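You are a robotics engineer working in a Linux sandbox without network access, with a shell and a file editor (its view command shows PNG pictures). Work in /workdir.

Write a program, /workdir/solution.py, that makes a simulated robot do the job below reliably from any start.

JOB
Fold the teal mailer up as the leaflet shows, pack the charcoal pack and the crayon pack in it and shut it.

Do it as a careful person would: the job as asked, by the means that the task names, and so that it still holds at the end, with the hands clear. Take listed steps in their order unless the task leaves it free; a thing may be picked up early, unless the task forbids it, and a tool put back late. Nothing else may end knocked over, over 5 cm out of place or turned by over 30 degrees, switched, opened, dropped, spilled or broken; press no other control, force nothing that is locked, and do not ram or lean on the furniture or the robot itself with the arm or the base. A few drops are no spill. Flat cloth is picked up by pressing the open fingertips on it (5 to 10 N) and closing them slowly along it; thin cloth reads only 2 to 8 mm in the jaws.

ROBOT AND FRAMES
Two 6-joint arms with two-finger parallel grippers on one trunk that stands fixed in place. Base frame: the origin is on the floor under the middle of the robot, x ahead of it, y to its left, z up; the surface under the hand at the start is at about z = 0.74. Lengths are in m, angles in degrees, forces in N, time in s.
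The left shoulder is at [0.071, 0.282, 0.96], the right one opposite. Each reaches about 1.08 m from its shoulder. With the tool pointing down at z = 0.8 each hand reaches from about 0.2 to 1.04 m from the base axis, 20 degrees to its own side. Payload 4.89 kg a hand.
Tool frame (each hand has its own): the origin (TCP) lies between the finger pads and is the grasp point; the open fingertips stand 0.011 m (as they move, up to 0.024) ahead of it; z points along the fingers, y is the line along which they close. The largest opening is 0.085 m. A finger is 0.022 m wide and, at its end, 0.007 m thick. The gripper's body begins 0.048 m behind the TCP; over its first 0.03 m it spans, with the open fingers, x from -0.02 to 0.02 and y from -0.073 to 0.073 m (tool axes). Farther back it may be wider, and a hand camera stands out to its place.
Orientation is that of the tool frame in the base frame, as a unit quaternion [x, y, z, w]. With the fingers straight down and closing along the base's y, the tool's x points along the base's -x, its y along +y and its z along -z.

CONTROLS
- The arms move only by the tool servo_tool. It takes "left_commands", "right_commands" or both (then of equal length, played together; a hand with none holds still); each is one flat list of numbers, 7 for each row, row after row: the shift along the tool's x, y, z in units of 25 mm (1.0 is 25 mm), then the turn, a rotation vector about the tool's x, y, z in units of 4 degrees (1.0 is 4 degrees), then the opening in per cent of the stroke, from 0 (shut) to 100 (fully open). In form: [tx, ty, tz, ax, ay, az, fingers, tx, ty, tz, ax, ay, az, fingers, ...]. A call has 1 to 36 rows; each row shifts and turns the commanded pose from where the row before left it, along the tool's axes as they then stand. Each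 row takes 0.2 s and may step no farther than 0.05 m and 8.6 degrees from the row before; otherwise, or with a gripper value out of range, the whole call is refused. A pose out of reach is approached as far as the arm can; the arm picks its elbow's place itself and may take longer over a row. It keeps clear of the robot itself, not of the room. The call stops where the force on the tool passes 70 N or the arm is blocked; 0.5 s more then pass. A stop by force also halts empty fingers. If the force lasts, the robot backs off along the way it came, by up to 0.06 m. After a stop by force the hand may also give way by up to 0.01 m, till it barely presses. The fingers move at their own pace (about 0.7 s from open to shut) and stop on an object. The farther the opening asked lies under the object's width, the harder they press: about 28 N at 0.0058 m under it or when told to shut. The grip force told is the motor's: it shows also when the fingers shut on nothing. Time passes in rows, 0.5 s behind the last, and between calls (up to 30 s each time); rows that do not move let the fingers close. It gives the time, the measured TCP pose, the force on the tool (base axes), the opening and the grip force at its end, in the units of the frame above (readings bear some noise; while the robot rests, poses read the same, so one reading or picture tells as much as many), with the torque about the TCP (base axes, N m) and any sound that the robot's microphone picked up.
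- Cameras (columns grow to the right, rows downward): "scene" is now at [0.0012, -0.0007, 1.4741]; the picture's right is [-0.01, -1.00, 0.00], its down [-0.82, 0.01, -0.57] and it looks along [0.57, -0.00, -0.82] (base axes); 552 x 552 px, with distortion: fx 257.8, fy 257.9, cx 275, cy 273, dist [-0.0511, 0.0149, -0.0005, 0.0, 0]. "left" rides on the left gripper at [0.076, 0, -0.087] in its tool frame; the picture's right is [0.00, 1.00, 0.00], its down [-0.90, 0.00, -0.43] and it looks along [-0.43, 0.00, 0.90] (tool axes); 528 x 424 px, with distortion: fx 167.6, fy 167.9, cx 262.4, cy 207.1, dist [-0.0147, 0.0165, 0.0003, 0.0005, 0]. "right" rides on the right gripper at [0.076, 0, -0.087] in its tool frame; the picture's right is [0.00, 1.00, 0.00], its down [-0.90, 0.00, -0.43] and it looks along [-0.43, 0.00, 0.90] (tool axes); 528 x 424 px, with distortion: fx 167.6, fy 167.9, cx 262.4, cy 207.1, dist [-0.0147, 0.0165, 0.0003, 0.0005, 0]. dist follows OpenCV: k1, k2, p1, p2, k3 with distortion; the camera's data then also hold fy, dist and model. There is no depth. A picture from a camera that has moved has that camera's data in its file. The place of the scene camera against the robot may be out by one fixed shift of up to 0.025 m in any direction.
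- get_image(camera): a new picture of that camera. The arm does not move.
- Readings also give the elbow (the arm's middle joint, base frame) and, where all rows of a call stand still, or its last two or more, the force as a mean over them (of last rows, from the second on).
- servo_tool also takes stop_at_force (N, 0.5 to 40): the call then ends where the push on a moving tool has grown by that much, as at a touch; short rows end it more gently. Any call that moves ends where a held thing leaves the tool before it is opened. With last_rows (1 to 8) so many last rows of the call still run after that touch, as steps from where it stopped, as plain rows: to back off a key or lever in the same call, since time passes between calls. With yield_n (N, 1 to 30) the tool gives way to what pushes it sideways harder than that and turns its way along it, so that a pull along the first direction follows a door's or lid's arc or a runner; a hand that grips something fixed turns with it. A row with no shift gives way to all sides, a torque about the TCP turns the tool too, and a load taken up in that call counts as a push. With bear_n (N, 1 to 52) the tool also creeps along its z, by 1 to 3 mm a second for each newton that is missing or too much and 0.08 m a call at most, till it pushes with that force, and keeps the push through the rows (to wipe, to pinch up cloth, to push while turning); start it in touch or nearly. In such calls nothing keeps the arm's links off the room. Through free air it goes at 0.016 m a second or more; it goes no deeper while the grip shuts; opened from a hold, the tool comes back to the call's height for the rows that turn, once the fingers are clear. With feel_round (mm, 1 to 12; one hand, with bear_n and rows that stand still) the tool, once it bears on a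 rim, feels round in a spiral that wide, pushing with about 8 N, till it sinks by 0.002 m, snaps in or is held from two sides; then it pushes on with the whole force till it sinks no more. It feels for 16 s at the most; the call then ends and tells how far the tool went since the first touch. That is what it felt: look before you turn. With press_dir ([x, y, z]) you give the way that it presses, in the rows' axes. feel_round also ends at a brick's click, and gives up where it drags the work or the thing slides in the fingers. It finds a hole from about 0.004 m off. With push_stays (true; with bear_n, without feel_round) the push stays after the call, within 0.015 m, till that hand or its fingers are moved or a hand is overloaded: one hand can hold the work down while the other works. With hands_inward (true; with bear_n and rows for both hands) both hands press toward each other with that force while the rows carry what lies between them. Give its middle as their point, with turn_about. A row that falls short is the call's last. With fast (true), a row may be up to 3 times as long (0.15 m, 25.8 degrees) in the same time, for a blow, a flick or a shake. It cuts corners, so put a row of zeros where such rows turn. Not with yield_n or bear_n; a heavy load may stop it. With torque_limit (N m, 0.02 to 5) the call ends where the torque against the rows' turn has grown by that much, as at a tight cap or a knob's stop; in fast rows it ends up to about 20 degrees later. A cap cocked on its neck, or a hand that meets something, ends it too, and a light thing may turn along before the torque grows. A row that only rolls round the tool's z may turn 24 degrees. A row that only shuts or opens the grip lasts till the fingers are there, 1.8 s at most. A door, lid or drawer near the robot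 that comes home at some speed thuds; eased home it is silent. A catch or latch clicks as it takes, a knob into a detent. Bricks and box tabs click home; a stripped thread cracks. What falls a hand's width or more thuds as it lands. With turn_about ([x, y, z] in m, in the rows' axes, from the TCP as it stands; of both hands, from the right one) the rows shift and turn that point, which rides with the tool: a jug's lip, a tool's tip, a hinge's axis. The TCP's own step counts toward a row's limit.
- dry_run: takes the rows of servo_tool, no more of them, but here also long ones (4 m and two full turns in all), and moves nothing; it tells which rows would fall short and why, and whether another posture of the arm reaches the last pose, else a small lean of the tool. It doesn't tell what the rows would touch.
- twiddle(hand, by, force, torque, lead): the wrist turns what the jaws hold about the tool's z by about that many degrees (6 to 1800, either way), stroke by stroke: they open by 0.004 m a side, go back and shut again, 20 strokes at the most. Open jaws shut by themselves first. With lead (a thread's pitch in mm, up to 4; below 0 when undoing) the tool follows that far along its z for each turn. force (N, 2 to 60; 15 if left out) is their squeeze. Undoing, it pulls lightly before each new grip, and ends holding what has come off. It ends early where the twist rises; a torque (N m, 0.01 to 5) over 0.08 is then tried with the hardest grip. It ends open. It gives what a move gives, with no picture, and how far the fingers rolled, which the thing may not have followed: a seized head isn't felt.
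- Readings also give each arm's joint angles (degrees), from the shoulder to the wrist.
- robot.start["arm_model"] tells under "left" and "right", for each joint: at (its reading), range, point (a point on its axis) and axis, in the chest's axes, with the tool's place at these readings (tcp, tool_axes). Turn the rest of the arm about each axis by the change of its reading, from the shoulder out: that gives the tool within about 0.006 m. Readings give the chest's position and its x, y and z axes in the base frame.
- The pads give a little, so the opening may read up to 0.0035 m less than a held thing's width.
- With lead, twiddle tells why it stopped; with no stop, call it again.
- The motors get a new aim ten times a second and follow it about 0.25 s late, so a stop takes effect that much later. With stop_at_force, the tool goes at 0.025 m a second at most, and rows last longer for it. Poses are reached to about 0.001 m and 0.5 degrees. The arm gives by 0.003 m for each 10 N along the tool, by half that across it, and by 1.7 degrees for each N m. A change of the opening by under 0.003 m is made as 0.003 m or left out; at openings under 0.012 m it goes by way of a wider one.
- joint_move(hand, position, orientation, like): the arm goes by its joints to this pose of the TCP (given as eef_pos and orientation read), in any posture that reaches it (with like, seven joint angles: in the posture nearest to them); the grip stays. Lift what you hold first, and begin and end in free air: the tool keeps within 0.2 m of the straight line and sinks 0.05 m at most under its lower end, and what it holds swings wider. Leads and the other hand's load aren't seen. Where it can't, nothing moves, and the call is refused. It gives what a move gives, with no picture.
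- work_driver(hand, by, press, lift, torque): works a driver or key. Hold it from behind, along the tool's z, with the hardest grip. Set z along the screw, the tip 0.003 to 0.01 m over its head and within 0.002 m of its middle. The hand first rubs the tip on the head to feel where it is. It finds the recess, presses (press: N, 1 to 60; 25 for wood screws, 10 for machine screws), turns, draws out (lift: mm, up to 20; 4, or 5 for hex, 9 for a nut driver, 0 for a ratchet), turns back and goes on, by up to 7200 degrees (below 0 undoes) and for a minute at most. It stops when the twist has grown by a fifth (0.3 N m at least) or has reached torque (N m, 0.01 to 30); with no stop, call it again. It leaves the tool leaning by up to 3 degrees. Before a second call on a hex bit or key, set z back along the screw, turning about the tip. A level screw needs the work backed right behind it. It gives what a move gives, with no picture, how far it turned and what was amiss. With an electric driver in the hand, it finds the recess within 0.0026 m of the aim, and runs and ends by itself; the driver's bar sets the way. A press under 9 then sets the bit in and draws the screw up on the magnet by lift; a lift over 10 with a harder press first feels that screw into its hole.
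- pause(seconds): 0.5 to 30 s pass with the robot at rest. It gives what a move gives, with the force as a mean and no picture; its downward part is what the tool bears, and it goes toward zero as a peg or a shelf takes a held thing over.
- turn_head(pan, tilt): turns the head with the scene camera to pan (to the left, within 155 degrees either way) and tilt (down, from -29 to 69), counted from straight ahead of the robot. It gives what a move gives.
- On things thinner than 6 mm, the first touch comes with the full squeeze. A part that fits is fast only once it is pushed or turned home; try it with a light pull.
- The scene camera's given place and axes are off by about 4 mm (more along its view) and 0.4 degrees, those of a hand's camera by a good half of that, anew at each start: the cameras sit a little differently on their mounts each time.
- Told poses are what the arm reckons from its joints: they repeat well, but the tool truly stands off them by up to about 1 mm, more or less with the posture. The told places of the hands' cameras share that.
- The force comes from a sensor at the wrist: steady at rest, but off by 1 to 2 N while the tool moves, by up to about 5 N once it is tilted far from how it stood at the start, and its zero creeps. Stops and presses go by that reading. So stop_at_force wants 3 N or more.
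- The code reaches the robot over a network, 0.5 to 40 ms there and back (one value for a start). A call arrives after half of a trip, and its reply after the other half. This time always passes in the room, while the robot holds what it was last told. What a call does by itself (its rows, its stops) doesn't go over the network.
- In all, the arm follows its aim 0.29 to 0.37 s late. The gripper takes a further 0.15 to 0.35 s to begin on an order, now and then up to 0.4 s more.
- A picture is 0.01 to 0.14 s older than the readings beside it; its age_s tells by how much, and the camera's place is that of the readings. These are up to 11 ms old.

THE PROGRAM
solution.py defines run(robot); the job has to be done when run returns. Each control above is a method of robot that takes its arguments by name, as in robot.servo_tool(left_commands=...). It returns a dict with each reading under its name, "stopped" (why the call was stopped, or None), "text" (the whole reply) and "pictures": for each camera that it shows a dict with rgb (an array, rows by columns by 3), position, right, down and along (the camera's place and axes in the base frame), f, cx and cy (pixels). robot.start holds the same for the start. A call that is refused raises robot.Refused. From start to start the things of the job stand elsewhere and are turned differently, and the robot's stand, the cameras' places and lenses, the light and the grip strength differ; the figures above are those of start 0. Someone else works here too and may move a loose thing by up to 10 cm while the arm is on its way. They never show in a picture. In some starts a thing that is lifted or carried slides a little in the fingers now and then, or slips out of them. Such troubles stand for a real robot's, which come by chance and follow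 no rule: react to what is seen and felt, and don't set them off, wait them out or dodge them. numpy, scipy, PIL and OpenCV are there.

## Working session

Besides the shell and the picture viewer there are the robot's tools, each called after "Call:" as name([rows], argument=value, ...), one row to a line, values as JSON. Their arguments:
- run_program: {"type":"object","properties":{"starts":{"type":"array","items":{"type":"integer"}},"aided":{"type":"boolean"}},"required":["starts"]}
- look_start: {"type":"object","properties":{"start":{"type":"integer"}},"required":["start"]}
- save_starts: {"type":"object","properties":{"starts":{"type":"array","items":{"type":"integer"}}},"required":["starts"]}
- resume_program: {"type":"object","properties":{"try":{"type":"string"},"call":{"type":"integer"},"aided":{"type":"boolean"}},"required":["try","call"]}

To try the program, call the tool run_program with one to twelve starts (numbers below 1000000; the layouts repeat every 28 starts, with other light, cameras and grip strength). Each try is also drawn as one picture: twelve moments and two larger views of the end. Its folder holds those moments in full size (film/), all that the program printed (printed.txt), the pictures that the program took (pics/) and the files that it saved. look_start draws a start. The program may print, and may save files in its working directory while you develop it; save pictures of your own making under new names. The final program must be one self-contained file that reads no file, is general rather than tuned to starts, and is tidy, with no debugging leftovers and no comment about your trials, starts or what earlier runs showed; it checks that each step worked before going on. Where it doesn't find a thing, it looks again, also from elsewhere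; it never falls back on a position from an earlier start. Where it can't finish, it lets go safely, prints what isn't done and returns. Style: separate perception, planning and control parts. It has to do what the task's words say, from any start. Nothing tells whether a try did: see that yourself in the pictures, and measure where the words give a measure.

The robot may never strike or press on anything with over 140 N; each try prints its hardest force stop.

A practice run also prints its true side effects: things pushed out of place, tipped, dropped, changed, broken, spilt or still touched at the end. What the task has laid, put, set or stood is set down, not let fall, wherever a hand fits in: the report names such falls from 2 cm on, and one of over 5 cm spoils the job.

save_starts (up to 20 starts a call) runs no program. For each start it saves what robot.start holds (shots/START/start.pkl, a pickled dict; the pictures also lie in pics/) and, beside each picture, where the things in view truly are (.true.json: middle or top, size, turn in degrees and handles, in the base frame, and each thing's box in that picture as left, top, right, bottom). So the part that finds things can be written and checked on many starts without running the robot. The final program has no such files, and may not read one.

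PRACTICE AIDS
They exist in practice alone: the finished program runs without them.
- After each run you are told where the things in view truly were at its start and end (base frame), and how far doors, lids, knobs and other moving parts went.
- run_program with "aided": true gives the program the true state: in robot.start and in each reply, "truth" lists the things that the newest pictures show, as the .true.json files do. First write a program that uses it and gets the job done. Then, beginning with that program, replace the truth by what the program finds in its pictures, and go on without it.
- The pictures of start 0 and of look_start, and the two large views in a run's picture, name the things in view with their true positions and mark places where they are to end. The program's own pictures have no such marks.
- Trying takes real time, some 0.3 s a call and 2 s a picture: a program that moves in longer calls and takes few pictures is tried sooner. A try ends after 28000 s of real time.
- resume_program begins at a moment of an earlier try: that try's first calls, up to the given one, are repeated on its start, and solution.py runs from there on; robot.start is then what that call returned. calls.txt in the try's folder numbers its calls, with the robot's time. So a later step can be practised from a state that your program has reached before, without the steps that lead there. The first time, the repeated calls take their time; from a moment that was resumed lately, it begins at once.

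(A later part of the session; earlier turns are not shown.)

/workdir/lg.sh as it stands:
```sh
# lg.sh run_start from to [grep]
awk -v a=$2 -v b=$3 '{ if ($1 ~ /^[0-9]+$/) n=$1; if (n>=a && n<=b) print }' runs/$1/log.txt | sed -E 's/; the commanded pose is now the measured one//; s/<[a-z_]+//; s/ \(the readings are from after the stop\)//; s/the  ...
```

```bash
cd /workdir && ./lg.sh 051_start0 0 135
```

```text
1 overview:2 
 SEE 2 scene [237 68] err[-17.8 -1.4 -0.2] 
 EDGE scene ((393.4), -90.28)
3 look:3 L[-126 109 229]F1w0 |[17.8 1.9 0.2] 
 SEE 4 left [353 19] err[-0.6 3.1 -0.1] 
 EDGE scene ((398.5), -90.15)
 PACK 2 ch scene [-0. -4.5 0.]
 PACK 2 cr scene [-1.7 -4.7 -1.]
6 slide:2 L[-175 22 110]F1w0 R[132 -158 111]F0w0 |[-13.1 -60. 0.5] 
7 slide:4 L[-130 96 228]F1w0 R[130 96 229]F0w0 |[8. 8.8 6.7] 
8 look:3 R[130 96 229]F1w0 |[8. 8.8 6.7] 
 SEE 9 right [364 26] err[-0.1 -0.8 -0.] 
10 calibrate:4 R[332 59 229]F0w0 |[0.1 0.8 0.] 
11 calibrate:6 L[-64 104 119]F1w0 |[0. 0.9 0.] 
13 calibrate:6 L[-150 37 209]F1w0 |[0. 0.9 0.] 
15 calibrate:6 L[-65 104 230]F1w0 |[0.1 0.8 0.] 
17 calibrate:6 L[3 20 210]F1w0 |[0. 0.9 0.] 
19 calibrate:8 L[-323 133 229]F1w0 |[0.2 0.8 0.] 
20 calibrate:4 L[-324 133 229]F1w0 |[0.2 0.8 0.] 
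21 calibrate:6 R[74 87 120]F1w0 |[-0.1 0.8 0.] 
23 calibrate:6 R[142 3 208]F0w0 |[-0.1 0.8 0.] 
25 calibrate:6 R[74 87 229]F0w0 |[-0.1 0.8 0.] 
27 calibrate:6 R[-10 19 209]F0w0 |[0. 0.9 0.] 
29 calibrate:8 R[134 80 229]F1w0 |[0. 0.6 0.1] 
 SEE 12 left [202 32] err[0. 3.2 -0.] 
 SEE 14 left [195 14] err[-2.4 0.9 0.2] 
 SEE 16 left [337 13] err[-0.9 3.9 -0.2] 
 SEE 18 left [261 48] err[3.1 0.7 -0.] 
 SEE 22 right [158 45] err[-2. -0.9 -0.] 
 SEE 24 right [202 2] err[-2.1 0.9 -0.3] 
 SEE 26 right [332 13] err[-0.2 -0.2 0.2] 
 SEE 28 right [273 4] err[-0.3 0.2 -0.1] 
30 look:3 R[133 80 229]F1w0 |[-0.1 -0.8 0.1] 
 SEE 31 right [356 17] err[1. 0.3 -0.1] 
 EDGE right ((396.0), -90.1)
32 slide:2 L[-209 21 111]F1w0 R[209 -27 110]F1w0 |[-9.6 -69. -6.4] 
33 slide:4 L[-130 96 230]F1w0 R[130 95 229]F0w0 |[-1.8 0. 0.1] 
34 look:3 R[130 95 229]F0w0 |[-1.8 0. 0.1] 
 SEE 35 right [324 24] err[0.8 -0.1 -0.1] 
 EDGE right ((395.7), -90.05)
36 tip_lid_onto_fingers:2 L[-46 -103 19]F1w0 R[115 267 22]F4w0 |[-0.9 0.1 0.1] 
37 tip_lid_onto_fingers:4 L[-45 -103 -5]F3w0 R[115 268 14]F4w0 FW=-3 |[-0.9 -1.9 0.1] tilt11 
38 tip_lid_onto_fingers:5 R[61 242 14]F4w0 |[-0.9 -1.9 0.1] tilt11 
39 tip_lid_onto_fingers:6 L[-45 -104 39]F2w0 |[-1.7 -1.6 0.7] tilt7 
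40 raise_back_wall:12 L[-30 15 26]F1w0 |[-1.6 -2.1 0.6] tilt7 
41 raise_back_wall:12 L[-30 15 7]F3w0 BW=6 L=5 |[-2. -2.7 1.] tilt1 
42 raise_back_wall:12 L[-30 15 5]F38w0 FW=-1 |[-2. -2.7 1.] 
43 raise_back_wall:12 L[-30 15 5]F38w0 |[-2. -2.7 1.] 
44 raise_back_wall:14 R[62 197 126]F4w0 BW=44 L=2 |[-1.9 -2.8 0.8] 
45 raise_back_wall:16 L[-31 13 23]F1w0 |[-2.4 -3. 0.9] 
46 raise_back_wall:17 L[-156 0 30]F2w0 |[-2.9 -3.9 1.2] 
47 raise_back_wall:17 L[-157 1 9]F2w0 |[-2.9 -3.9 1.2] 
48 raise_back_wall:17 L[-157 0 4]F32w0 |[-2.7 -4. 0.9] 
49 raise_back_wall:17 L[-157 0 4]F40w0 |[-2.7 -4. 0.9] 
50 raise_back_wall:18 R[61 21 45]F4w0 BW=132 |[-2.8 -4.1 0.8] 
51 raise_back_wall:20 R[60 24 19]F27w0 BW=151 LBE=-37 LWT=2 RBE=-37 |[-2.8 -4.1 0.8] 
52 raise_back_wall:21 R[61 23 26]F4w0 BW=146 LBE=-28 RBE=-28 |[-2.9 -4.9 0.6] 
53 raise_back_wall:23 R[190 123 207]F5w0 BW=86 LBE=-15 RBE=-15 |[-2.7 -4.9 0.6] 
54 raise_back_wall:26 L[-157 -2 62]F1w0 |[-3.2 -4.9 0.6] 
55 raise_back_wall:27 L[-167 56 220]F1w0 R[171 55 219]F0w0 |[-3. -4.9 0.6] 
56 look:3 R[171 55 219]F1w0 |[-3. -4.9 0.6] 
 SEE 57 right [199 59] BW=88 err[0.7 1.3 -0.1] 
58 look:3 R[171 55 219]F0w0 |[-0.6 -1.3 0.1] 
 SEE 59 right [209 60] err[0.6 1.2 -0.1] 
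 EDGE right ((395.9), -90.07)
60 raise_front_wall:8 L[-40 20 67]F2w0 R[72 -140 20]F2w0 |[-0.8 -1.2 0.1] 
61 raise_front_wall:9 L[-40 21 29]F1w0 |[-0.8 -1.2 0.1] 
62 raise_front_wall:9 L[-40 20 8]F1w0 |[-0.8 -1.2 0.1] 
63 raise_front_wall:9 L[-40 21 4]F33w0 |[-0.8 -1.2 0.1] 
64 raise_front_wall:9 L[-40 21 4]F39w0 |[-0.8 -1.2 0.1] 
65 raise_front_wall:10 R[70 -123 -31]F1w0 |[-0.8 -1.2 0.1] 
66 raise_front_wall:11 R[69 -21 43]F5w0 FW=137 LFE=-5 RFE=-5 |[-0.6 -0.4 0.4] 
67 raise_front_wall:11 R[69 -21 43]F5w0 |[-0.6 -0.4 0.4] 
68 raise_front_wall:12 R[69 -83 101]F2w0 FW=79 LFE=-1 RFE=-1 |[-0.6 -0.2 0.2] 
69 raise_front_wall:14 L[-40 19 65]F1w0 |[-1. -0.4 0.3] 
70 raise_front_wall:15 L[-170 57 219]F1w0 R[170 55 219]F0w0 |[-0.6 -0.2 0.5] 
71 look:3 R[170 56 219]F1w0 |[-0.6 -0.2 0.5] 
 SEE 72 right [245 11] FW=80 err[0.6 0.2 -0.5] 
73 steady:14 R[25 -62 80]F1w44 |[-1. -0.4 0.2] 
74 steady:15 R[24 -61 30]F1w44 |[-1. -0.4 0.2] 
75 steady:16 R[25 -54 30]F1w3 BW=83 FW=90 |[-0.6 -1.2 0.1] 
76 steady:22 R[19 42 30]F2w3 |[-5.1 95.9 -0.4] 
77 steady:24 R[25 -54 30]F12w3 |[-0.6 -0. 0.2] 
78 look:3 L[-170 56 219]F1w0 |[-0.6 -0. 0.2] 
 SEE 79 left [209 12] err[-0.8 0.2 -0.] 
80 fold_flap:4 L[-165 90 22]F2w0 |[0.8 -0.2 0.] 
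81 fold_flap:5 L[-120 90 12]F3w0 |[0.8 -0.2 0.] 
82 fold_flap:6 L[-74 31 20]F2w0 BW=78 LBE=148 |[0.8 -0.2 0.] 
83 fold_flap:6 L[-74 31 20]F2w0 |[0.8 -0.2 0.] 
84 fold_flap:8 L[-170 28 40]F2w0 LBE=86 |[0.6 -0.2 0.] 
85 withdraw:2 L[-169 57 219]F1w0 |[0.6 -0.2 0.] 
86 look:3 L[-170 56 219]F1w0 |[0.6 -0.2 0.] 
 SEE 87 left [220 15] LBE=88 err[-0.4 -0. -0.1] 
88 fold_flap:4 L[-166 -81 35]F1w0 |[0.4 0. 0.1] 
89 fold_flap:5 L[-121 -81 25]F2w0 |[0.4 0. 0.1] 
90 fold_flap:6 L[-76 -24 25]F2w0 LFE=149 |[0.8 0.8 -0.2] 
91 fold_flap:8 L[-167 -28 44]F1w0 LFE=85 |[0.8 0.8 -0.2] 
92 withdraw:2 L[-171 57 219]F1w0 |[0.6 0.8 -0.4] 
93 look:3 L[-171 56 219]F1w0 |[0.6 0.8 -0.4] 
 SEE 94 left [233 18] LFE=86 err[-0.4 0. -0.] 
95 let_go:3 R[26 -62 108]F1w36 FW=79 |[0.5 0.1 -0.2] 
96 withdraw:2 R[170 56 217]F0w0 |[0.7 -0.3 0.3] 
97 look:3 L[-170 56 219]F1w0 |[0.7 -0.3 0.3] 
 SEE 98 left [268 26] err[-0.6 0.2 -0.3] 
99 steady:14 L[-24 -62 80]F1w44 |[0.4 0.1 -0.] 
100 steady:15 L[-24 -62 30]F1w44 |[0.4 0.1 -0.] 
101 steady:16 L[-24 -54 30]F1w3 FW=90 |[0.4 0.3 -0.2] 
102 steady:24 L[-24 -54 30]F13w3 |[0.4 0.3 -0.2] 
103 look:3 R[170 56 220]F0w0 |[0.4 0.3 -0.2] 
 SEE 104 right [213 5] err[1.2 -0. -0.1] 
105 fold_flap:4 R[166 90 19]F4w0 |[-1. 0. 0.1] 
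106 fold_flap:5 R[121 90 10]F5w0 |[-1. 0. 0.1] 
107 fold_flap:6 R[74 33 23]F4w0 RBE=148 |[-1. 0. 0.1] 
108 fold_flap:6 R[74 33 23]F4w0 |[-1. 0. 0.1] 
109 fold_flap:8 R[169 29 43]F5w0 BW=76 RBE=85 |[-1. 0. 0.1] 
110 withdraw:2 R[170 56 219]F0w0 |[-1. 0. 0.1] 
111 look:3 R[170 56 219]F1w0 |[-1. 0. 0.1] 
 SEE 112 right [220 3] RBE=88 err[1.1 0.4 -0.] 
113 fold_flap:4 R[166 -82 35]F2w0 |[-1.1 -0.4 0.] 
114 fold_flap:5 R[121 -82 25]F3w0 |[-0.9 -0.4 -0.1] 
115 fold_flap:6 R[77 -24 25]F3w0 RFE=150 |[-1.1 0.6 0.6] 
116 fold_flap:8 R[167 -29 45]F3w0 RFE=86 |[-0.9 0.6 0.6] 
117 withdraw:2 R[170 56 219]F1w0 |[-0.9 0.6 0.6] 
118 look:3 R[170 56 219]F1w0 |[-0.9 0.6 0.6] 
 SEE 119 right [236 5] RFE=88 err[0.5 0.4 -0.2] 
120 reach_under_side:4 L[-30 -54 52]F1w3 R[260 -9 13]F5w0 FW=83 LOW=4 |[-2.5 -1.4 -0.3] tilt9 
121 reach_under_side:6 R[216 -9 8]F4w0 |[-2.5 -1. -0.3] tilt9 
122 reach_under_side:7 L[-25 -54 30]F2w3 R[220 -9 18]F3w0 FW=90 LOW=1 RIW=6 ROW=12 RWT=7 |[-1.3 -0.4 0.2] 
123 reach_under_side:8 L[-25 -54 30]F12w3 |[-1.3 -0.4 0.2] 
124 make_side:16 R[111 -10 116]F1w0 RBE=88 RFE=89 ROW=85 |[-1.3 -0.4 0.2] 
125 make_side:17 R[89 -0 11]F5w31 RIW=105 ROW=89 RWT=53 |[-0.3 -0.2 -0.] 
126 make_side:17 R[97 -0 13]F7w16 RIW=118 |[1.1 0.4 -0.2] 
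127 make_side:20 R[96 22 25]F12w18 RIW=115 |[0.5 4.8 2.2] 
128 make_side:26 R[99 23 22]F19w10 BW=78 RBE=90 RIW=122 RWT=56 |[0.1 4.6 1.8] 
129 make_side:30 R[99 22 16]F46w11 |[0.1 4.6 1.8] 
130 make_side:31 R[100 25 19]F8w16 RIW=120 |[0.1 4.6 1.8] 
131 make_side:26 R[100 23 19]F18w10 BW=80 RWT=60 |[0.5 3.8 1.5] 
132 make_side:30 R[100 23 17]F49w10 RIW=110 RWT=70 |[0.5 3.8 1.5] 
133 make_side:31 R[101 26 19]F4w16 RIW=113 RWT=64 |[0.5 2.8 1.1] 
134 make_side:34 R[100 -8 93]F3w30 RBE=85 RFE=86 RIW=72 ROW=51 RWT=36 |[0.7 0.8 -0.] 
135 withdraw:2 R[170 57 218]F1w0 |[0.7 0.8 -0.] 
```

```bash
cd /workdir && ./lg.sh 051_start0 136 200; echo; ./lg.sh 051_start24 100 200 "make_side|reach_under|back_off"; echo;  ./lg.sh 051_start15 100 300 "make_side|reach_under|back_off"; echo;  ./lg.sh 051_start9 100 300 "make_side|reach_under|back_off"
```

```text
136 look:3 R[170 57 218]F1w0 |[0.7 0.8 -0.] 
 SEE 137 right [144 2] ROW=52 RWT=46 RIW=46 err[0.8 0.7 0.1] RBE+4 RIW-26 RESCUED
138 make_side:13 R[122 2 40]F4w68 RWT=44 |[-0.2 0.6 0.4] 
139 make_side:16 R[104 4 20]F30w64 BW=88 RBE=131 RIW=77 ROW=66 RWT=40 |[-0.6 0.6 0.5] 
140 make_side:17 R[98 3 17]F11w62 BW=85 L=-1 RBE=101 RIW=84 ROW=73 RWT=33 |[-0.8 0.6 0.5] 
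141 back_off:7 R[99 5 109]F0w74 RBE=85 RIW=72 ROW=52 RWT=37 |[-0.8 0.6 0.5] 
142 withdraw:2 R[171 57 218]F0w0 |[-0.9 0.8 0.7] 
143 look:3 R[171 57 218]F0w0 |[-0.9 -0.1 0.4] 
 SEE 144 right [137 3] ROW=53 RWT=25 RIW=79 err[1. 0.6 -0.1] RIW+7
145 make_side:13 R[133 2 88]F1w52 |[-1. -0.5 0.2] 
146 make_side:16 R[94 2 60]F4w69 RIW=76 RWT=43 |[-1.2 -0.5 0.1] 
147 make_side:17 R[98 2 14]F8w14 RFE=84 RIW=106 ROW=-0 RWT=68 |[-12. -0.7 -0.7] 
148 make_side:20 R[97 24 25]F14w8 BW=68 RBE=81 RFE=81 RIW=115 RWT=54 |[-11.4 2.3 -0.1] 
149 make_side:26 R[97 25 20]F4w8 RWT=60 |[-11.4 0.5 -1.] stopped in row 6 (right hand): the held thing left the tool 
150 make_side:26 R[98 25 19]F14w8 RBE=78 RIW=121 RWT=55 |[-11.4 0.3 -0.8] 
151 back_off:7 R[99 -3 110]F3w20 BW=71 RBE=86 RFE=85 RIW=68 ROW=10 RWT=82 |[-12.8 -0.7 -0.7] 
152 withdraw:2 R[171 56 218]F1w0 |[-12.8 -0.7 -0.7] 
153 look:3 R[171 57 219]F1w0 |[-12.8 -0.7 -0.7] 
 SEE 154 right [222 7] ROW=20 RWT=4 RIW=63 err[0.3 0. -0.1] ROW+9 RIW-4
155 let_go:3 L[-13 -64 103]F1w36 FW=80 |[-1.1 -3. 0.6] 
156 withdraw:2 L[-170 55 219]F1w0 |[-1. -3. 0.6] 
157 look:3 L[-171 55 219]F1w0 |[-1. -3. 0.6] 
 SEE 158 left [244 46] err[-0.3 0.3 -0.1] ROW+6 RWT-77 RESCUED
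159 steady:14 L[-26 -63 79]F1w45 |[-0. 0. 0.] 
160 steady:15 L[-26 -62 30]F1w45 |[-0.1 0. 0.] 
161 steady:16 L[-26 -55 29]F1w3 FW=90 RIW=66 |[-0.9 -1.2 0.2] 
162 steady:24 L[-26 -55 29]F12w3 |[-0.9 -1.2 0.2] 
163 look:3 R[170 56 219]F0w0 |[-0.9 -1.2 0.2] 
 SEE 164 right [195 7] err[0.3 0.3 0.2] 
165 reach_under_side:4 L[-29 -54 52]F1w3 R[262 -10 13]F4w0 FW=82 LOW=4 |[-0.9 -0.7 -0.3] tilt9 
166 reach_under_side:6 R[217 -10 8]F4w0 |[-0.7 -0.7 -0.3] tilt9 
167 reach_under_side:7 L[-25 -54 30]F1w3 R[221 -10 19]F4w0 FW=89 LOW=1 |[0.1 -0.1 0.1] tilt1 
168 reach_under_side:8 L[-25 -54 29]F12w3 |[0.1 -0.1 0.1] 
169 make_side:16 R[111 -10 116]F2w0 |[0.1 -0.1 0.1] 
170 make_side:17 R[91 -0 11]F1w30 RFE=95 RIW=80 RWT=99 |[0.1 0.1 -0.1] 
171 make_side:17 R[98 -0 13]F1w13 |[0.1 0.1 -0.1] 
172 make_side:20 R[100 24 24]F3w16 |[0.1 0.1 -0.1] 
173 make_side:26 R[100 24 15]F3w8 RIW=83 ROW=7 |[0.3 0.1 -0.1] 
174 back_off:7 R[100 -4 110]F2w20 ROW=11 |[0.3 0.1 -0.1] 
175 withdraw:2 R[170 56 219]F1w0 |[0.3 0.1 -0.1] 
176 look:3 R[170 56 219]F1w0 |[0.3 0.1 -0.1] 
 SEE 177 right [214 4] ROW=7 RWT=44 RIW=40 err[0. 1.1 0.1] RIW-42 RESCUED
178 let_go:3 L[-26 -63 107]F1w36 FW=80 |[-0. -0.1 -0.1] 
179 withdraw:2 L[-169 56 218]F0w0 |[0.3 0.3 -0.3] 
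180 leave:6 L[-290 58 238]F1w0 R[289 56 239]F0w0 |[0.1 0.1 -0.1] 
mounts {'scene': array([5.1, -2. , -5.1, 0.2, 0.7, -0.3]), 'left': array([0.8, -1.6, -1.7, 0.1, -0.2, -0.1]), 'right': array([0.6, 3.8, -5.5, 0.1, -0.2, 0.1])}
angles {'RIW': 81, 'RWT': 98, 'RFE': 95, 'ROW': 11, 'LIW': 0, 'LW': 0, 'LBE': 85, 'LWT': 1, 'RBE': 86, 'LOW': 1, 'FW': 80, 'RW': 0, 'BW': 72, 'L': -1, 'LFE': 84, 'T': 1}

127 reach_under_side:4 L[-29 -55 51]F1w3 R[260 -9 12]F2w0 FW=83 LOW=4 |[-0.7 -1.5 -0.2] tilt9 
128 reach_under_side:6 R[215 -9 7]F2w0 |[-0.7 -1.7 -0.2] tilt9 
129 reach_under_side:7 L[-25 -53 30]F0w3 R[219 -9 18]F3w0 FW=90 LOW=1 RIW=6 ROW=13 RWT=7 |[0.1 0.7 0.3] 
130 reach_under_side:8 L[-25 -53 29]F14w3 |[0.1 0.7 0.3] 
131 make_side:16 R[112 -11 116]F2w0 RBE=88 RFE=89 ROW=86 |[0.3 0.7 0.3] 
132 make_side:17 R[89 0 12]F3w32 RIW=106 ROW=89 RWT=51 |[0.3 0.7 0.3] 
133 make_side:17 R[97 -0 13]F6w18 RIW=118 |[1. 1.5 0.1] tilt1 
134 make_side:20 R[95 20 24]F13w18 |[-0.6 8.3 3.3] 
135 make_side:26 R[98 21 23]F20w12 RIW=123 RWT=54 |[-1.4 8.5 3.2] 
136 make_side:30 R[97 21 18]F56w13 BW=79 RWT=52 |[-1.6 8.5 3.3] 
137 make_side:31 R[99 23 19]F11w17 |[-1.6 7.9 3.3] 
138 make_side:26 R[99 23 19]F19w11 RWT=57 |[-0.8 7.5 2.7] 
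139 make_side:30 R[99 23 17]F51w11 BW=81 RIW=116 RWT=64 |[-0.8 7.5 2.7] 
140 make_side:31 R[101 26 19]F10w16 |[-0.8 7.5 2.7] 
141 make_side:34 R[103 -8 90]F2w30 RBE=86 RFE=86 RIW=73 ROW=52 RWT=34 |[1. 2.7 0.3] 
145 make_side:13 R[120 1 41]F4w66 RIW=76 RWT=41 |[-0.4 0. -0.1] 
146 make_side:16 R[100 2 22]F7w59 BW=90 L=-1 RBE=138 RIW=88 ROW=72 RWT=28 |[-0.8 0.2 0.1] stopped in row 6 (right hand): the held thing left the tool 
147 make_side:16 R[101 3 22]F6w59 |[-0.8 0.2 0.1] stopped in row 1 (right hand): the held thing left the tool 
148 make_side:16 R[102 2 22]F7w60 RIW=78 RWT=39 |[-0.8 0.2 0.1] stopped in row 1 (right hand): the held thing left the tool 
149 make_side:16 R[101 2 22]F6w60 |[-0.8 0.2 0.1] stopped in row 1 (right hand): the held thing left the tool 
150 make_side:16 R[102 2 22]F7w60 |[-0.8 0.2 0.1] stopped in row 1 (right hand): the held thing left the tool 
151 make_side:16 R[102 2 22]F5w60 RBE=136 |[-0.8 0.2 0.1] stopped in row 1 (right hand): the held thing left the tool 
152 make_side:16 R[102 3 22]F8w60 |[-0.8 0.2 0.1] stopped in row 1 (right hand): the held thing left the tool 
153 make_side:16 R[102 3 22]F7w60 |[-0.8 0.2 0.1] stopped in row 1 (right hand): the held thing left the tool 
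154 make_side:16 R[102 3 22]F5w60 |[-0.6 0.2 0.1] stopped in row 1 (right hand): the held thing left the tool 
155 make_side:16 R[102 3 22]F7w60 |[-0.6 0.2 0.1] stopped in row 1 (right hand): the held thing left the tool 
156 make_side:16 R[102 3 22]F7w60 |[-0.6 0.2 0.1] stopped in row 1 (right hand): the held thing left the tool 
157 make_side:16 R[102 3 22]F7w60 ROW=70 |[-0.6 0.2 0.1] stopped in row 1 (right hand): the held thing left the tool 
158 make_side:16 R[102 3 22]F7w60 RBE=134 |[-0.8 0.8 0.1] stopped in row 1 (right hand): the held thing left the tool 
159 make_side:16 R[102 3 22]F5w60 |[-0.8 0.8 0.1] stopped in row 1 (right hand): the held thing left the tool 
160 make_side:16 R[102 3 22]F5w60 |[-0.6 0.8 0.1] stopped in row 1 (right hand): the held thing left the tool 
161 make_side:16 R[102 3 22]F5w60 |[-0.8 0.8 0.1] stopped in row 1 (right hand): the held thing left the tool 
162 make_side:16 R[102 3 22]F7w60 |[-1. 0.8 0.2] stopped in row 1 (right hand): the held thing left the tool 
163 make_side:16 R[102 3 22]F4w60 RBE=131 |[-0.6 0.8 0.1] stopped in row 1 (right hand): the held thing left the tool 
164 make_side:16 R[102 3 22]F7w60 |[-0.6 0.8 0.1] stopped in row 1 (right hand): the held thing left the tool 
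165 make_side:16 R[103 3 21]F4w60 |[-0.6 0.2 0.1] stopped in row 1 (right hand): the held thing left the tool 
166 make_side:16 R[103 3 21]F5w60 |[-0.6 0.8 0.1] stopped in row 1 (right hand): the held thing left the tool 
167 make_side:16 R[102 3 21]F5w60 |[-0.6 0.8 0.1] stopped in row 1 (right hand): the held thing left the tool 
168 make_side:16 R[102 3 21]F6w60 |[-0.6 0.8 0.1] stopped in row 1 (right hand): the held thing left the tool 
169 make_side:16 R[103 3 21]F7w60 RBE=129 |[-0.6 0.8 0.1] stopped in row 1 (right hand): the held thing left the tool 
170 make_side:16 R[103 3 21]F4w60 RBE=122 RIW=81 RWT=36 |[-0.6 0.2 0.1] stopped in row 1 (right hand): the held thing left the tool 
171 make_side:16 R[103 3 21]F7w60 RBE=119 |[-0.6 0.2 0.1] stopped in row 1 (right hand): the held thing left the tool 
172 make_side:16 R[103 3 21]F8w60 RBE=114 |[-0.6 0.2 0.1] stopped in row 1 (right hand): the held thing left the tool 
173 make_side:16 R[103 3 21]F26w61 |[-0.6 0.2 0.1] 
174 make_side:17 R[97 1 17]F10w56 BW=87 RBE=94 RFE=88 RIW=94 ROW=77 RWT=27 |[-0.6 0. -0.1] 
175 back_off:7 R[97 1 109]F1w68 RBE=86 RIW=73 ROW=52 RWT=35 |[-0.6 0. -0.1] 
179 make_side:13 R[120 1 39]F5w66 RIW=76 RWT=43 |[-0.1 0. 0.] 
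180 make_side:16 R[105 2 21]F28w62 BW=90 RBE=139 RIW=85 ROW=67 RWT=33 |[-0.7 0. 0.1] 
181 make_side:17 R[96 1 20]F15w52 BW=85 RBE=103 RIW=95 ROW=80 RWT=22 |[-0.7 0. 0.1] 
182 back_off:7 R[97 2 110]F1w64 RBE=86 RIW=73 ROW=51 RWT=35 |[-0.5 0. 0.1] 
186 make_side:13 R[120 0 41]F4w66 RBE=94 ROW=58 RWT=43 |[0. -0.1 -0.1] 
187 make_side:16 R[103 2 22]F28w60 BW=92 L=-5 RBE=146 RIW=84 ROW=69 RWT=33 |[-0.2 -0.1 -0.1] 
188 make_side:17 R[96 1 18]F10w52 BW=86 L=-1 RBE=94 RFE=89 RIW=103 ROW=80 RWT=19 |[-0.2 0.1 0.1] 
189 back_off:7 R[97 2 110]F1w64 RBE=86 RFE=86 RIW=73 ROW=51 RWT=35 |[-0.2 -0.1 -0.1] 

137 reach_under_side:4 L[-30 -55 52]F1w3 R[261 -10 13]F3w0 FW=83 LOW=4 |[-0.5 -2.2 -0.3] tilt9 
138 reach_under_side:6 R[216 -10 8]F3w0 |[-0.5 -2.4 -0.2] tilt9 
139 reach_under_side:7 L[-25 -54 29]F2w3 R[221 -10 19]F2w0 FW=90 LOW=1 RIW=6 ROW=13 RWT=7 |[1.3 -0. 0.2] 
140 reach_under_side:8 L[-25 -54 28]F10w3 |[1.1 0.2 -0.1] 
141 make_side:16 R[111 -10 116]F1w0 RBE=88 RFE=89 ROW=86 |[0.7 1. 0.2] 
142 make_side:17 R[90 1 12]F1w30 RIW=102 ROW=89 RWT=56 |[0.5 1. 0.2] 
143 make_side:17 R[98 1 13]F4w16 RIW=116 |[0.9 0.8 -0.1] 
144 make_side:20 R[98 23 26]F2w24 RWT=48 |[1.8 3. 0.7] 
145 make_side:26 R[101 24 23]F17w11 RIW=122 RWT=55 |[1.4 2.8 0.5] 
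146 make_side:30 R[101 23 17]F52w10 BW=80 RIW=119 RWT=60 |[1. 2.8 0.6] 
147 make_side:31 R[99 24 19]F4w16 RIW=115 |[0.4 2.2 1.1] 
148 make_side:26 R[100 24 18]F16w10 RIW=119 |[0.4 2.2 1.1] 
149 make_side:30 R[100 24 15]F49w10 RIW=105 RWT=76 |[0.4 2.2 1.1] 
150 make_side:31 R[99 25 18]F2w16 BW=82 RBE=91 RWT=73 |[0.6 2. 0.8] 
151 make_side:34 R[99 -11 91]F3w30 RIW=108 RWT=71 |[1.3 1. 0.2] 
155 make_side:23 R[90 -10 95]F2w48 |[0.4 -0.2 -0.3] 
156 make_side:24 R[90 23 24]F1w51 |[-0. -0.2 -0.2] 
157 make_side:26 R[100 23 21]F14w9 RIW=110 |[-0. -0.2 -0.2] 
158 make_side:30 R[100 23 16]F49w10 RIW=95 RWT=85 |[-0. -0.2 -0.2] click, click 
159 make_side:31 R[100 23 15]F4w16 BW=88 |[-0.2 0. 0.] 
160 make_side:34 R[100 -9 94]F2w30 |[-0. -0.2 -0.2] 
174 reach_under_side:4 R[29 -55 50]F1w3 L[-261 -10 13]F1w0 |[1.5 -0.5 0.1] tilt5 
175 reach_under_side:6 L[-216 -11 8]F2w0 |[2.3 -0.5 -0.] tilt5 
176 reach_under_side:7 R[25 -54 30]F1w3 L[-220 -10 19]F2w0 LIW=6 LOW=13 LWT=7 |[0.1 -0.3 -0.2] 
177 reach_under_side:8 R[25 -54 29]F13w3 |[-0.1 -0.1 -0.] 
178 make_side:16 L[-111 -10 116]F2w0 LFE=89 LOW=86 |[-0.3 0.7 -0.2] 
179 make_side:17 L[-90 -1 11]F2w29 LBE=90 LIW=60 LOW=90 LWT=99 |[-0.1 0.7 -0.2] 
180 make_side:17 L[-98 -1 14]F4w14 LIW=103 LWT=71 |[-0.5 0.7 -0.1] 
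181 make_side:20 L[-100 24 24]F1w16 LIW=106 |[-0.9 2.5 -0.5] 
182 make_side:26 L[-101 23 18]F8w10 LIW=100 LWT=80 |[-0.5 1.9 -0.6] click, click 
183 make_side:30 L[-100 23 15]F5w10 LIW=86 LWT=94 |[-0.3 2.7 -0.8] stopped in row 4 (left hand): the held thing left the tool 
184 make_side:30 L[-100 24 14]F50w10 |[-0.3 2.7 -0.8] 
185 make_side:31 L[-100 25 18]F2w16 |[-0.1 1.9 -0.5] 
186 make_side:34 L[-101 -10 92]F2w30 |[-0.1 1.7 -0.3] 
251 back_off:7 R[228 -541 110]F1w64 |[0. 0. 0.] cr[829. -386. 748.]t0 

209 reach_under_side:4 L[-30 -55 52]F1w3 R[261 -9 13]F2w0 FW=83 LOW=4 |[-2.5 -1.4 -0.3] tilt9 
210 reach_under_side:6 R[216 -9 7]F3w0 |[-2.5 -1.2 -0.2] tilt9 
211 reach_under_side:7 L[-25 -53 31]F1w3 R[220 -9 18]F3w0 FW=89 LOW=1 RIW=6 ROW=13 RWT=7 |[-0.3 1.2 -0.] 
212 reach_under_side:8 L[-24 -53 30]F12w3 |[-0.3 0.6 -0.] 
213 make_side:16 R[111 -10 116]F2w0 RBE=88 RFE=89 ROW=85 |[-0.3 1.2 -0.] 
214 make_side:17 R[90 -1 11]F2w30 RIW=103 ROW=89 RWT=55 |[0.1 1.2 -0.1] 
215 make_side:17 R[97 -0 13]F4w16 RIW=117 |[0.9 1.2 -0.1] tilt1 
216 make_side:20 R[98 22 24]F8w17 RIW=120 RWT=51 |[1.3 3.4 0.8] 
217 make_side:26 R[100 24 20]F8w10 RBE=90 RWT=56 |[1.3 3.4 0.7] 
218 make_side:30 R[100 23 16]F49w10 BW=80 RIW=118 RWT=62 |[1.1 3.4 0.7] 
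219 make_side:31 R[100 24 18]F8w16 RIW=113 |[1.1 3.4 0.8] 
220 make_side:26 R[100 24 19]F17w10 RIW=117 |[0.9 3.2 0.5] 
221 make_side:30 R[100 24 16]F50w10 RIW=104 RWT=77 |[0.5 3.4 0.8] 
222 make_side:31 R[99 24 17]F4w16 BW=82 |[0.5 3.4 0.8] 
223 make_side:34 R[100 -11 89]F4w30 RIW=106 RWT=73 |[0.7 2.4 0.2] 
227 make_side:23 R[90 -10 96]F3w49 |[0. 0. 0.] 
228 make_side:24 R[90 24 25]F3w49 |[0. -0.2 0.2] 
229 make_side:26 R[100 24 19]F5w9 RIW=108 |[0. 0. 0.] 
230 make_side:30 R[100 23 14]F51w10 RIW=91 RWT=89 |[-0.2 -0.2 0.2] click, click 
231 make_side:31 R[100 24 16]F6w16 BW=87 |[-0.2 -0.2 0.2] 
232 make_side:34 R[100 -11 89]F4w30 |[-0.2 -0.2 0.2] 
246 reach_under_side:4 R[29 -55 51]F1w3 L[-260 -10 12]F2w0 |[2.6 -0.4 0.3] tilt5 
247 reach_under_side:6 L[-216 -10 8]F3w0 |[2.6 -0.6 0.] tilt5 
248 reach_under_side:7 R[25 -53 30]F2w3 L[-220 -10 19]F3w0 LIW=6 LOW=12 LWT=7 |[1.2 1.4 -0.] 
249 reach_under_side:8 R[25 -53 29]F10w3 |[1.4 1.4 0.] 
250 make_side:16 L[-111 -10 115]F2w0 LFE=89 LOW=84 |[1.6 2.2 -0.3] tilt1 
251 make_side:17 L[-89 -0 11]F3w28 LBE=90 LIW=62 LOW=90 LWT=98 |[1.6 2.2 -0.3] 
252 make_side:17 L[-97 -0 13]F4w15 LIW=102 LWT=72 |[0.6 2.2 -0.3] 
253 make_side:20 L[-99 24 23]F4w18 |[0.4 4.4 -1.1] 
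254 make_side:26 L[-99 24 20]F9w10 LIW=100 LWT=81 |[0.6 4.2 -0.8] click, click 
255 make_side:30 L[-99 23 14]F49w10 LIW=86 LWT=95 |[0.6 4.2 -0.8] 
256 make_side:31 L[-100 25 16]F3w16 |[0.6 3.6 -0.8] 
257 make_side:34 L[-101 -11 93]F3w30 |[0.6 3.4 -0.6] 
```

```bash
cd /workdir && ./lg.sh 051_start15 222 300; echo;  ./lg.sh 051_start9 293 400
```

```text
222 fold_tuck:20 R[169 30 240]F1w30 |[0.3 0.8 0.] 
223 look:3 R[170 56 218]F1w0 |[0.7 0.8 -0.1] 
 SEE 224 right [113 17] L=-32 T=75 err[-0.6 1.3 -0.2] RWT+5 RIW-6
225 let_go:3 L[-24 -61 108]F1w36 |[0.6 -2.1 0.] 
226 withdraw:2 L[-169 55 218]F1w0 |[0.6 -1.8 0.3] 
227 look:3 L[-169 55 218]F1w0 |[0.6 -1.8 0.3] 
 SEE 228 left [137 20] err[-0. -0.5 -0.4] RWT+5 RIW-6
229 pick_up:7 L[-518 124 111]F1w85 |[0.1 0.3 0.5] 
 PACK 230 ch left [0. 0. 0.]
231 pick_up:16 L[-518 122 30]F2w76 |[0.1 0.3 0.5] 
232 pick_up:17 L[-519 122 6]F1w76 |[0.1 0.3 0.5] 
233 pick_up:18 L[-519 122 6]F1w44 |[0.1 0.3 0.5] 
234 pick_up:19 L[-519 122 21]F0w44 |[0.1 0.3 0.5] ch[736. 517. 764.]t0 
235 pack:14 L[-216 -51 94]F1w44 |[0. 0.5 0.4] ch[560. 216. 838.]t1 
236 pack:17 L[-1 -1 82]F1w44 |[0.1 0.4 0.3] ch[607. 0. 826.]t1 
237 pack:20 L[-1 -1 22]F0w44 |[0.1 0.4 0.3] ch[607. 0. 765.]t1 
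238 pack:21 L[-0 -1 16]F18w44 |[0.1 0.4 0.3] ch[607. 0. 760.]t1 
239 pack:22 L[-1 -1 9]F5w49 BW=86 FW=85 |[0.1 0.4 0.3] ch[607. 1. 751.]t0 
240 pack:23 L[-1 -51 128]F1w48 |[0.3 -50.6 0.5] ch[556. 1. 870.]t0 
241 withdraw:2 L[-170 56 218]F1w0 BW=89 FW=89 RWT=83 |[-169.7 24.4 87.2] ch[637. 170. 751.]t0 thud, thud 
242 look:3 L[-170 56 218]F1w0 |[-169.7 24.4 87.2] 
 SEE 243 left NONE RESCUED
 PACK 243 ch left [-0.8 -0. 0.5]
244 pick_up:7 R[-36 -545 110]F1w85 |[0. 0. 0.] 
 PACK 245 cr right [-0. 1. 0.]
246 pick_up:16 R[-37 -544 30]F1w76 |[0. 0. 0.] 
247 pick_up:17 R[-36 -544 5]F0w76 |[0. 0. 0.] 
248 pick_up:18 R[-36 -544 5]F0w52 |[0. 0. 0.] 
249 pick_up:19 R[-36 -544 20]F1w52 |[0. 0. 0.] cr[564. -371. 765.]t0 
250 pack:14 R[228 -541 30]F1w52 |[0. 0. 0.] cr[829. -385. 774.]t0 right hand out of reach, approached as far as the arm can: row 24 (row 24: joint 6 at its end (1 is at the shoulder); short 
251 back_off:7 R[228 -541 110]F1w64 |[0. 0. 0.] cr[829. -386. 748.]t0 
252 withdraw:2 R[191 -144 136]F1w64 |[0. 0. 0.] right hand out of reach, approached as far as the arm can: row 9 (row 9: joint 3 at its end (1 is at the shoulder); short by 0.005 m and 1.0
253 leave:6 L[25 122 238]F1w0 R[199 -264 157]F1w0 |[-0. 0.1 -0.] 
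mounts {'scene': array([2.4, 1.8, -6.7, -0. , 0.5, 0.]), 'left': array([-0. , 0.7, -0.1, 0. , -0. , -0.1]), 'right': array([1.1, 0.4, 1.7, 0.3, 0.1, 0.1])}
angles {'T': 75, 'L': -36, 'LW': 94, 'RW': 91, 'LIW': 87, 'LFE': 89, 'LWT': 92, 'BW': 89, 'LBE': 90, 'LOW': 90, 'RBE': 90, 'FW': 89, 'ROW': 90, 'RWT': 83, 'RIW': 96, 'RFE': 90}

293 fold_tuck:20 R[170 31 239]F1w30 |[1.7 1.7 -0.2] 
294 look:3 R[170 58 218]F1w0 |[1.9 1.7 -0.2] 
 SEE 295 right [113 40] L=-32 T=74 err[-1.5 -0.6 -0.2] 
296 let_go:3 L[-22 -59 108]F1w36 |[1.4 0.9 0.4] 
297 withdraw:2 L[-169 55 216]F1w0 |[1.5 0.5 0.2] 
298 look:3 L[-170 56 219]F1w0 |[1.5 0.5 0.2] 
 SEE 299 left [134 19] err[0.5 -1.7 -0.3] 
300 pick_up:7 L[-391 78 110]F1w85 |[-0.4 1.9 0.3] 
 PACK 301 ch left [-0.8 1.1 -1.]
302 pick_up:16 L[-395 80 31]F0w76 |[-0.4 1.9 0.3] 
303 pick_up:17 L[-395 80 6]F0w76 |[-0.4 1.9 0.3] 
304 pick_up:18 L[-395 80 5]F1w44 |[-0.4 1.9 0.3] 
305 pick_up:19 L[-395 80 21]F1w44 |[-0.4 1.9 0.3] ch[746. 391. 764.]t0 
306 pack:14 L[-215 -49 95]F1w44 |[-0.5 1.7 0.3] ch[615. 216. 839.]t0 
307 pack:17 L[0 1 85]F1w44 |[-0.4 1.8 0.3] ch[661. -1. 829.]t0 
308 pack:20 L[0 1 24]F1w44 |[-0.4 1.8 0.3] ch[661. -1. 768.]t0 
309 pack:21 L[0 2 12]F3w44 |[-0.8 1.8 0.2] ch[661. -1. 755.]t0 
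310 pack:22 L[-0 2 11]F4w49 BW=86 FW=86 |[-0.8 1.8 0.2] ch[662. -1. 751.]t0 
311 pack:23 L[-0 -49 130]F1w48 |[-0.8 -48.8 0.2] ch[612. 1. 870.]t0 
312 withdraw:2 L[-170 57 220]F1w0 BW=89 FW=89 |[-171.1 -32.9 75.5] ch[631. 177. 751.]t0 thud 
313 look:3 L[-170 57 220]F1w0 |[-171.1 -32.9 75.5] 
 SEE 314 left NONE RESCUED
 PACK 314 ch left [-0.3 -1.2 -1.6]
315 pick_up:7 R[336 -407 110]F1w85 |[0. 0. 0.] 
 PACK 316 cr right [0. 0. 0.]
317 pick_up:16 R[337 -409 30]F0w76 |[0. 0. 0.] 
318 pick_up:17 R[337 -409 6]F1w76 |[0. 0. 0.] 
319 pick_up:18 R[337 -409 5]F1w52 |[0. 0. 0.] cr[844. -316. 751.]t0 
320 pick_up:19 R[337 -409 20]F2w52 |[0. 0. 0.] cr[844. -316. 766.]t0 
321 pack:14 R[230 -51 52]F2w52 |[0. 0. 0.] cr[838. 59. 797.]t0 
322 pack:14 R[214 -51 96]F1w52 |[0. 0. 0.] cr[822. 63. 841.]t0 
323 pack:17 R[150 -50 95]F2w52 |[0. 0. 0.] cr[761. 80. 841.]t0 right hand out of reach, approached as far as the arm can: row 3 (row 3: the arm would meet the other arm; short by 0.033 m and
324 pack:20 R[151 -50 95]F2w52 |[0. 0. 0.] right hand out of reach, approached as far as the arm can: row 1 (row 1: the arm would meet the other arm; short by 0.005 m and 0.0 degrees)
325 pack:21 R[150 -50 95]F2w52 |[0. 0. 0.] right hand out of reach, approached as far as the arm can: row 1 (row 1: the arm would meet the other arm; short by 0.003 m and 0.0 degrees)
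326 back_off:7 R[150 -50 99]F1w64 |[-0.7 -0.2 -0.] cr[760. 80. 748.]t0 right hand out of reach, approached as far as the arm can: row 1 (row 1: the arm would meet the other arm; short by 0.0
327 withdraw:2 R[178 -52 138]F1w64 |[-0.7 -0.2 -0.] right hand out of reach, approached as far as the arm can: row 9 (row 9: joint 3 at its end (1 is at the shoulder); short by 0.009 m and 8
328 leave:6 L[55 137 240]F0w0 R[211 -167 157]F1w0 |[-0.7 -0.2 -0.] 
mounts {'scene': array([-4.6, -1.5, -8.7, 0.5, -0.7, 0.3]), 'left': array([0.7, 2.1, -5.4, -0.4, -0. , 0.2]), 'right': array([-0.4, -0.8, 3.3, -0.1, -0.2, 0.2])}
angles {'RW': 93, 'RIW': 92, 'RBE': 90, 'RWT': 87, 'ROW': 90, 'RFE': 90, 'FW': 89, 'BW': 89, 'L': -34, 'LOW': 90, 'LFE': 89, 'LBE': 89, 'LIW': 86, 'LWT': 93, 'LW': 93, 'T': 75}
```

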